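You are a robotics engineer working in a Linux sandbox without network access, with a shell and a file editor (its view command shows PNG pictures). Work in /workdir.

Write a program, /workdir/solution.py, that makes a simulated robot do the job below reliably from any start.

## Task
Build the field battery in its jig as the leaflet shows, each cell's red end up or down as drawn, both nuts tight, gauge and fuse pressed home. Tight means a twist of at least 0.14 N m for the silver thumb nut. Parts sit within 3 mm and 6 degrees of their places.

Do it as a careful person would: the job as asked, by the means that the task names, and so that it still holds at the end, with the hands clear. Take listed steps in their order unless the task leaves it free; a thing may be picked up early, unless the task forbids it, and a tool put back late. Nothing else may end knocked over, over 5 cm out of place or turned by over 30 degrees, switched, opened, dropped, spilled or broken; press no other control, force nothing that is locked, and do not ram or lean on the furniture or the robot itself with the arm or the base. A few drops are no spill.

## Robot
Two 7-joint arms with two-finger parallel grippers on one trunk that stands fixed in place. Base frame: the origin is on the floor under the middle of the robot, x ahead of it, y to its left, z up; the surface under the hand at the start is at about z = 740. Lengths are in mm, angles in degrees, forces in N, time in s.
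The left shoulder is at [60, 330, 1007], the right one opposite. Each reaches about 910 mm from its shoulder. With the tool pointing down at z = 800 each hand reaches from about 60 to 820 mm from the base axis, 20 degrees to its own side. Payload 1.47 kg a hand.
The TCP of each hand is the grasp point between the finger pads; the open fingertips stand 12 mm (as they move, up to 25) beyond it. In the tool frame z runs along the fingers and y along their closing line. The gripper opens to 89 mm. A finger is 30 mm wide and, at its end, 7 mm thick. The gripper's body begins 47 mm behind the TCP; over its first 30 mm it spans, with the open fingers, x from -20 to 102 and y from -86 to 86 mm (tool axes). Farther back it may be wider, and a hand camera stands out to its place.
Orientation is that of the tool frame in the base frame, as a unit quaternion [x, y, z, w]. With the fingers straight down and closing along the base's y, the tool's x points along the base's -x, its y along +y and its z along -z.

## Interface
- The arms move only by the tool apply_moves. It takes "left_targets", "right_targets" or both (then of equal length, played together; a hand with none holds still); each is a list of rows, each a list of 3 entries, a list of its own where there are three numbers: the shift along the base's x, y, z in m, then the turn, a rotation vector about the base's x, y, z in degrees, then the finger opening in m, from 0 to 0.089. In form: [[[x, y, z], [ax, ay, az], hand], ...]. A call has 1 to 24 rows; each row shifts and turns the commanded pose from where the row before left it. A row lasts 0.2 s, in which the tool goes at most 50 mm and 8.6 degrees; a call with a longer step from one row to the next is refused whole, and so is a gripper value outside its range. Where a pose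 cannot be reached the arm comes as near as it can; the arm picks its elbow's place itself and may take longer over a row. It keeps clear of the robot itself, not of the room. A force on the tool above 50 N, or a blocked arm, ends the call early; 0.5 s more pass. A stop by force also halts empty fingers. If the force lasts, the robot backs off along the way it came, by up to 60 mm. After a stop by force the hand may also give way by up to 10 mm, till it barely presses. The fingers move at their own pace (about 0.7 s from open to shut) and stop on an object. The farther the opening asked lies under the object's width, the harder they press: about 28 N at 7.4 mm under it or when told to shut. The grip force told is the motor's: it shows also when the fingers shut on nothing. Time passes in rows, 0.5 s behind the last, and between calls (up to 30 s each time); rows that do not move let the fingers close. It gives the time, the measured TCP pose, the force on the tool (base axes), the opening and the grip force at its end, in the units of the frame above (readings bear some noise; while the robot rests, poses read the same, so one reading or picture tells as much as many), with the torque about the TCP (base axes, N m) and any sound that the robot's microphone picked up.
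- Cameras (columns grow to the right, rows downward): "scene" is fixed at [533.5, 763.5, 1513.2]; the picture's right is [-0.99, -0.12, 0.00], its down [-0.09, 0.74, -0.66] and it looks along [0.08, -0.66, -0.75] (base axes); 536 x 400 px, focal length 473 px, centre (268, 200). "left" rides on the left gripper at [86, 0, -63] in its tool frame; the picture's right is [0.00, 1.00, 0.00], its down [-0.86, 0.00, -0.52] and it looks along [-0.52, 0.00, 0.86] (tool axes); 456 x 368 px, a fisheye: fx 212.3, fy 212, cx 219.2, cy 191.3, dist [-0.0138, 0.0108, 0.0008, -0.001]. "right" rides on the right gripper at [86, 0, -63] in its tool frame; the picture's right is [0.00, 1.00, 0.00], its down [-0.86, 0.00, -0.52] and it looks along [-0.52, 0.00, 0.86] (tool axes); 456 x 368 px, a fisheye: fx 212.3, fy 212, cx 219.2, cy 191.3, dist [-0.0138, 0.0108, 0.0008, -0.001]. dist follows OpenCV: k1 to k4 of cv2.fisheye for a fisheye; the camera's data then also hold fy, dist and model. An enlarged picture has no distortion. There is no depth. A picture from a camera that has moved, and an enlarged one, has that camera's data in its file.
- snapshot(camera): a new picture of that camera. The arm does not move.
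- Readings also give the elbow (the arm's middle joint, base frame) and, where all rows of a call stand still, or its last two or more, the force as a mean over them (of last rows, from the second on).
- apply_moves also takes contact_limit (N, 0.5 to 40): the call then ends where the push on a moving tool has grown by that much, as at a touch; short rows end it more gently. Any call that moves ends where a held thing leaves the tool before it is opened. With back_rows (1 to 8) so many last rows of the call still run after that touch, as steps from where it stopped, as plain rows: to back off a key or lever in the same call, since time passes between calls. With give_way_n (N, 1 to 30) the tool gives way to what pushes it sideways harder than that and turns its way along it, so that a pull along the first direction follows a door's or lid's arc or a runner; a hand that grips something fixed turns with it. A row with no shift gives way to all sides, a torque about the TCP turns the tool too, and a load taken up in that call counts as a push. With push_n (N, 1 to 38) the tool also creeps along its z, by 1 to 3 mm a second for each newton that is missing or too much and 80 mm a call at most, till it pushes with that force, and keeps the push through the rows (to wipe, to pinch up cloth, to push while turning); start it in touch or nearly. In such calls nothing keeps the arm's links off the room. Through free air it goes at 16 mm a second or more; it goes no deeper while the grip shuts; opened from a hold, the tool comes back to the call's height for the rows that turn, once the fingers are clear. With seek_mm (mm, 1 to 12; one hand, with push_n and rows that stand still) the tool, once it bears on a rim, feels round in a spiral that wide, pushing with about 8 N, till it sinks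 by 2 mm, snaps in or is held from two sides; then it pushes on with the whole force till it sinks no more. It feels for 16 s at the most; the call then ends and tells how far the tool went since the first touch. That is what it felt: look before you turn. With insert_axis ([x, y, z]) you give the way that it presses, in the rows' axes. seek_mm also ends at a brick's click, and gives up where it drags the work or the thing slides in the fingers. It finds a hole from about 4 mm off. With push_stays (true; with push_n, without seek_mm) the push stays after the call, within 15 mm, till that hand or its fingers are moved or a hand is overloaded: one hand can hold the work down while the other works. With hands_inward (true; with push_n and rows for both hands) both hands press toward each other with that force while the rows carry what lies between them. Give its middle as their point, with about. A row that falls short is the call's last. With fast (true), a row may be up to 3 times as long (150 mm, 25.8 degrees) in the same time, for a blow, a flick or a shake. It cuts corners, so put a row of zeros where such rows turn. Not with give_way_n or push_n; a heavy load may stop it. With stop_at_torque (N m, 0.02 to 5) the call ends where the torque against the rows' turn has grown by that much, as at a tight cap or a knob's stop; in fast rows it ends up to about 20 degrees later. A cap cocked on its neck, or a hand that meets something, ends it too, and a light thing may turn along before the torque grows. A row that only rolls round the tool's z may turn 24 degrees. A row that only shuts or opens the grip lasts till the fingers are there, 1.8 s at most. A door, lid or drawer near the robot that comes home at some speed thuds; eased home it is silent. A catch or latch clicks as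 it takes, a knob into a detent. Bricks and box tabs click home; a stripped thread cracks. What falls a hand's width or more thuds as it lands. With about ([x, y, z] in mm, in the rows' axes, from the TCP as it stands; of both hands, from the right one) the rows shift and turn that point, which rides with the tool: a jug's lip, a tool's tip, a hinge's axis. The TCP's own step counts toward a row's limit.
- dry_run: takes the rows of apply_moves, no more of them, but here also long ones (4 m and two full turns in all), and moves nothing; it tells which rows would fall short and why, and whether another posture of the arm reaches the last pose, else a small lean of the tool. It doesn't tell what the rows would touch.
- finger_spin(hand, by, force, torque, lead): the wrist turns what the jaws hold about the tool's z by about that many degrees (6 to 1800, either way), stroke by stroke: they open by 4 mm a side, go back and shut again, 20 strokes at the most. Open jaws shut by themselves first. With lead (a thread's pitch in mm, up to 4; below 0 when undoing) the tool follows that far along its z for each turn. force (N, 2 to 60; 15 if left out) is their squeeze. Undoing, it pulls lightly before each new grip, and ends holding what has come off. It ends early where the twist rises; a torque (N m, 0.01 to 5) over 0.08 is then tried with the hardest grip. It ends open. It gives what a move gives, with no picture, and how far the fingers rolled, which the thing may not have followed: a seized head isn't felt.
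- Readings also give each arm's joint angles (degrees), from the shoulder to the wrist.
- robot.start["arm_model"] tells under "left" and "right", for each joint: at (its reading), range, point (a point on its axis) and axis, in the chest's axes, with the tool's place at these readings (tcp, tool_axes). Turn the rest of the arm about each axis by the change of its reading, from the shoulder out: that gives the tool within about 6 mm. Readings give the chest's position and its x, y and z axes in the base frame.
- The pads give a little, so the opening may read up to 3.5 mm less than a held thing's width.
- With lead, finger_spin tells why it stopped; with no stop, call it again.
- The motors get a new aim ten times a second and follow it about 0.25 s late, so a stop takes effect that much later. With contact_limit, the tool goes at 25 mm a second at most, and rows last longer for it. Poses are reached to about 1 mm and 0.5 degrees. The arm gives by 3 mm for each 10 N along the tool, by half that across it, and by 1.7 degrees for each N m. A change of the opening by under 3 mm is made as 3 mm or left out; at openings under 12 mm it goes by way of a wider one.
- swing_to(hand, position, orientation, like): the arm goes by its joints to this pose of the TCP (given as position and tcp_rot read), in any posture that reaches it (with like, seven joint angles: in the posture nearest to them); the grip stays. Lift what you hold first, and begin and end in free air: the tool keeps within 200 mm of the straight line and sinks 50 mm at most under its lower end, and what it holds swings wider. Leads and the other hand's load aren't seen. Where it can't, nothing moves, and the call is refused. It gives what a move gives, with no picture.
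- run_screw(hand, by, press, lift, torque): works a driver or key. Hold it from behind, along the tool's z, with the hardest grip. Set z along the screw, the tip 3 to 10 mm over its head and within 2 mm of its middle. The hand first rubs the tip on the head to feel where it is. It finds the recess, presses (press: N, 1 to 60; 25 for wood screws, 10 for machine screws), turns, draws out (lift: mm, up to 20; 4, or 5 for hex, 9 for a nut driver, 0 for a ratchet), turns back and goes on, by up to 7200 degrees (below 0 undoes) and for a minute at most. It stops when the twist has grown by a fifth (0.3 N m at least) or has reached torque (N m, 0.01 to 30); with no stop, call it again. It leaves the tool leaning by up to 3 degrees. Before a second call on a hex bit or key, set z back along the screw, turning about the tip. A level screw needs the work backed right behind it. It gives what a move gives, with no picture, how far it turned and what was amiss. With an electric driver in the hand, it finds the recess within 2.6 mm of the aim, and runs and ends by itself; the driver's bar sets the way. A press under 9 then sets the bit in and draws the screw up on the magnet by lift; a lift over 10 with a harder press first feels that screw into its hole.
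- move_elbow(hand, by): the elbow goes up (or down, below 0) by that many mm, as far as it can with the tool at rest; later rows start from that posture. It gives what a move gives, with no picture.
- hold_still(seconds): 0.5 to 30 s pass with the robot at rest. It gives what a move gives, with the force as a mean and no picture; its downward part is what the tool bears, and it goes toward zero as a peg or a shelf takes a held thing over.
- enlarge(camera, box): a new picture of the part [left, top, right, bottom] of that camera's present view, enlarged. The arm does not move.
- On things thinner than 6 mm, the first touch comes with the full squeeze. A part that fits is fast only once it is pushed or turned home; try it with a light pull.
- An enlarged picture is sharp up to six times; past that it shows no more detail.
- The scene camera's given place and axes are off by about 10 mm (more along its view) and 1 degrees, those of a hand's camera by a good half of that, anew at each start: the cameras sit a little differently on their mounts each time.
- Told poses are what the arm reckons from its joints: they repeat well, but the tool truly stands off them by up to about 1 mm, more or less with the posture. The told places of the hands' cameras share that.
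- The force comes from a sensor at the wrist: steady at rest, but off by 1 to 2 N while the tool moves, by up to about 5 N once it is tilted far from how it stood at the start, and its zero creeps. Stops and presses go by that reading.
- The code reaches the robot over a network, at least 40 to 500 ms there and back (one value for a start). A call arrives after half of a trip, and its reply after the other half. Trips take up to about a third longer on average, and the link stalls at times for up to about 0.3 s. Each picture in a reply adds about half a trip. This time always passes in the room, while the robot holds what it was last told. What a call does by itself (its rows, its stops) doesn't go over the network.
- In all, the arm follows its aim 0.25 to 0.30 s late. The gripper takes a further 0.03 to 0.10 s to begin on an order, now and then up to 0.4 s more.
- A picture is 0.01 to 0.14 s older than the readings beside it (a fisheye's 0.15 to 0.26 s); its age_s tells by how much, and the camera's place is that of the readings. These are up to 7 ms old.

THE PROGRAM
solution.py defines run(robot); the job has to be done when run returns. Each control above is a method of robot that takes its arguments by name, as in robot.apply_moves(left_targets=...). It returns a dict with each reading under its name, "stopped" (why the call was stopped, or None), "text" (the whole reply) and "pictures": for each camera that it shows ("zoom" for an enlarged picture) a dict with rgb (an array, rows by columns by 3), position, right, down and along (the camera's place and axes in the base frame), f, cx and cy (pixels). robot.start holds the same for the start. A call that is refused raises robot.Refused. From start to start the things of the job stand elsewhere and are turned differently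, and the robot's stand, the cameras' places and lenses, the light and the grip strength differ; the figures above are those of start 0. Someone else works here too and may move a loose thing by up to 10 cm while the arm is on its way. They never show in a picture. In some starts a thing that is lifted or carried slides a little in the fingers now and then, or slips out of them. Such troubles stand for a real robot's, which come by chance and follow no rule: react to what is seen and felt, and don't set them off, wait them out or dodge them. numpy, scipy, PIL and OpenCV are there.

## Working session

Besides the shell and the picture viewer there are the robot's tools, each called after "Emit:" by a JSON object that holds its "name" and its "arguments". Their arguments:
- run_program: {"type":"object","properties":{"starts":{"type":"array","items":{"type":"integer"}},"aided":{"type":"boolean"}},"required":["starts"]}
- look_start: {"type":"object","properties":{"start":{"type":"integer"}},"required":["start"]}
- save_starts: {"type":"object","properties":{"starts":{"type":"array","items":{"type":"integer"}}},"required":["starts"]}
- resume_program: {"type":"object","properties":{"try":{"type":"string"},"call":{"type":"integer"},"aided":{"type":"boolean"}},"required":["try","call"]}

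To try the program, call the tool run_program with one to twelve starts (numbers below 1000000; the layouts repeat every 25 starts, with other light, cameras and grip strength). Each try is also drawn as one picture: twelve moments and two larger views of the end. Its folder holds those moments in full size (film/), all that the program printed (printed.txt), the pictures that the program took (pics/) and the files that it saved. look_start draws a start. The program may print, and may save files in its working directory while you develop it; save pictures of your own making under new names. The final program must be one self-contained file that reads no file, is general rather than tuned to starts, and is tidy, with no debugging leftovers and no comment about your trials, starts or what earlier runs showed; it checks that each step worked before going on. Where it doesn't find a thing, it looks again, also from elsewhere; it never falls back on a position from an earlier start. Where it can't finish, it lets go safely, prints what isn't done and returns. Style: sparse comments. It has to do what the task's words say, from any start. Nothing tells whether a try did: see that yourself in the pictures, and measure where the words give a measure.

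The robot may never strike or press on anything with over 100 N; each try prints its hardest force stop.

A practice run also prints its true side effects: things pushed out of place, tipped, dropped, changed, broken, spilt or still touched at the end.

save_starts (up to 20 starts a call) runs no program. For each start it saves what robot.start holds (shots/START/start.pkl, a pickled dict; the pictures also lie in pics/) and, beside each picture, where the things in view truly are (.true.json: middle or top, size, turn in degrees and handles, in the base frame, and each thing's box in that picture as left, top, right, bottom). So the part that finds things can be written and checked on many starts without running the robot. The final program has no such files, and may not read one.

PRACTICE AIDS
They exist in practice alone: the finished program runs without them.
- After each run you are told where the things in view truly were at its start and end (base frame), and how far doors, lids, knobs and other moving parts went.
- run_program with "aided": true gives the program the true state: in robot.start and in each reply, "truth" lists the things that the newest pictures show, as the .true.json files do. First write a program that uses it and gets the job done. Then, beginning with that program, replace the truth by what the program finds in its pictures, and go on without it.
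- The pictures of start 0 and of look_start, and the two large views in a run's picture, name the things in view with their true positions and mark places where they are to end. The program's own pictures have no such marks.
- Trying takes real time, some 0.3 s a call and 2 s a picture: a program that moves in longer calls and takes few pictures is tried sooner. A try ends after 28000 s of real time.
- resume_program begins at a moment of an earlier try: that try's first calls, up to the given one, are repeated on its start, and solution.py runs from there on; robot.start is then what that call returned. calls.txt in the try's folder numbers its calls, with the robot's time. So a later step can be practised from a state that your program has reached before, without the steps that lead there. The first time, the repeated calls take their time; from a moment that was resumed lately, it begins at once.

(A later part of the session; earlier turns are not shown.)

View /workdir/v/z.png

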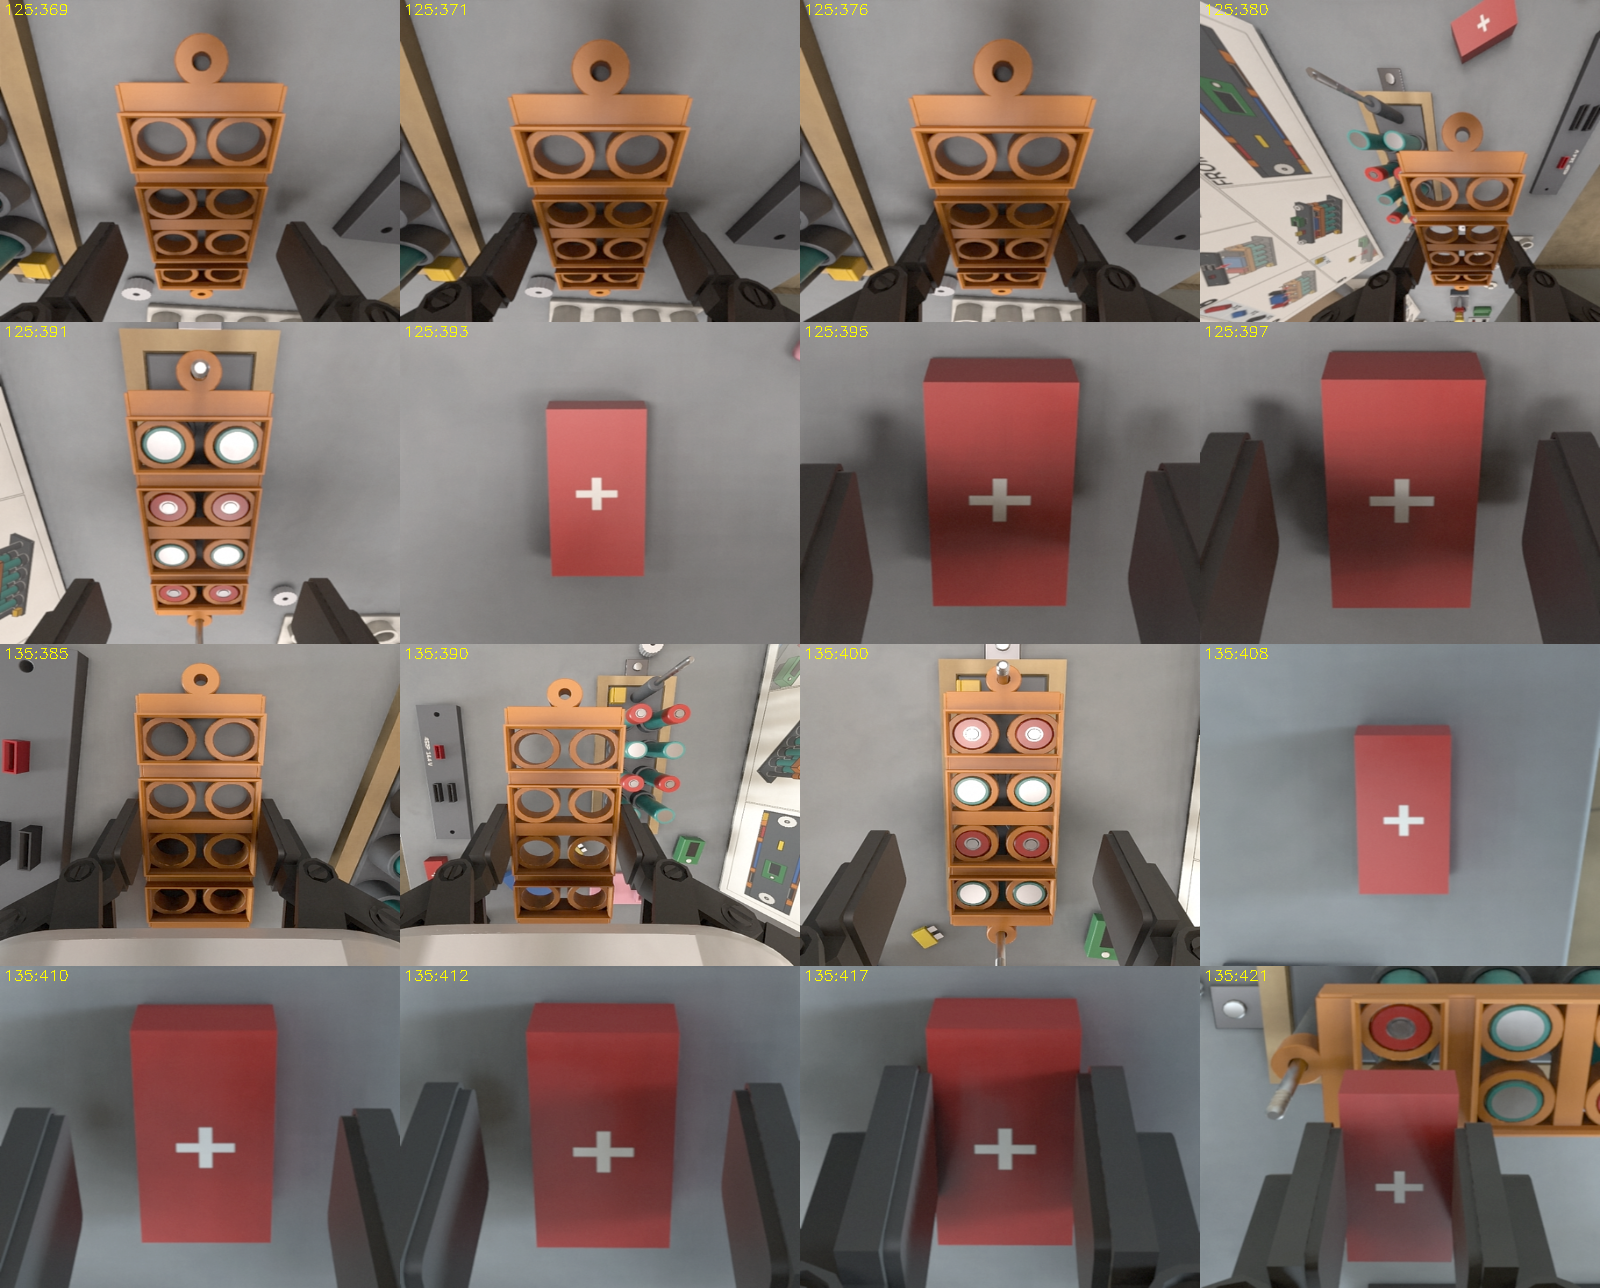

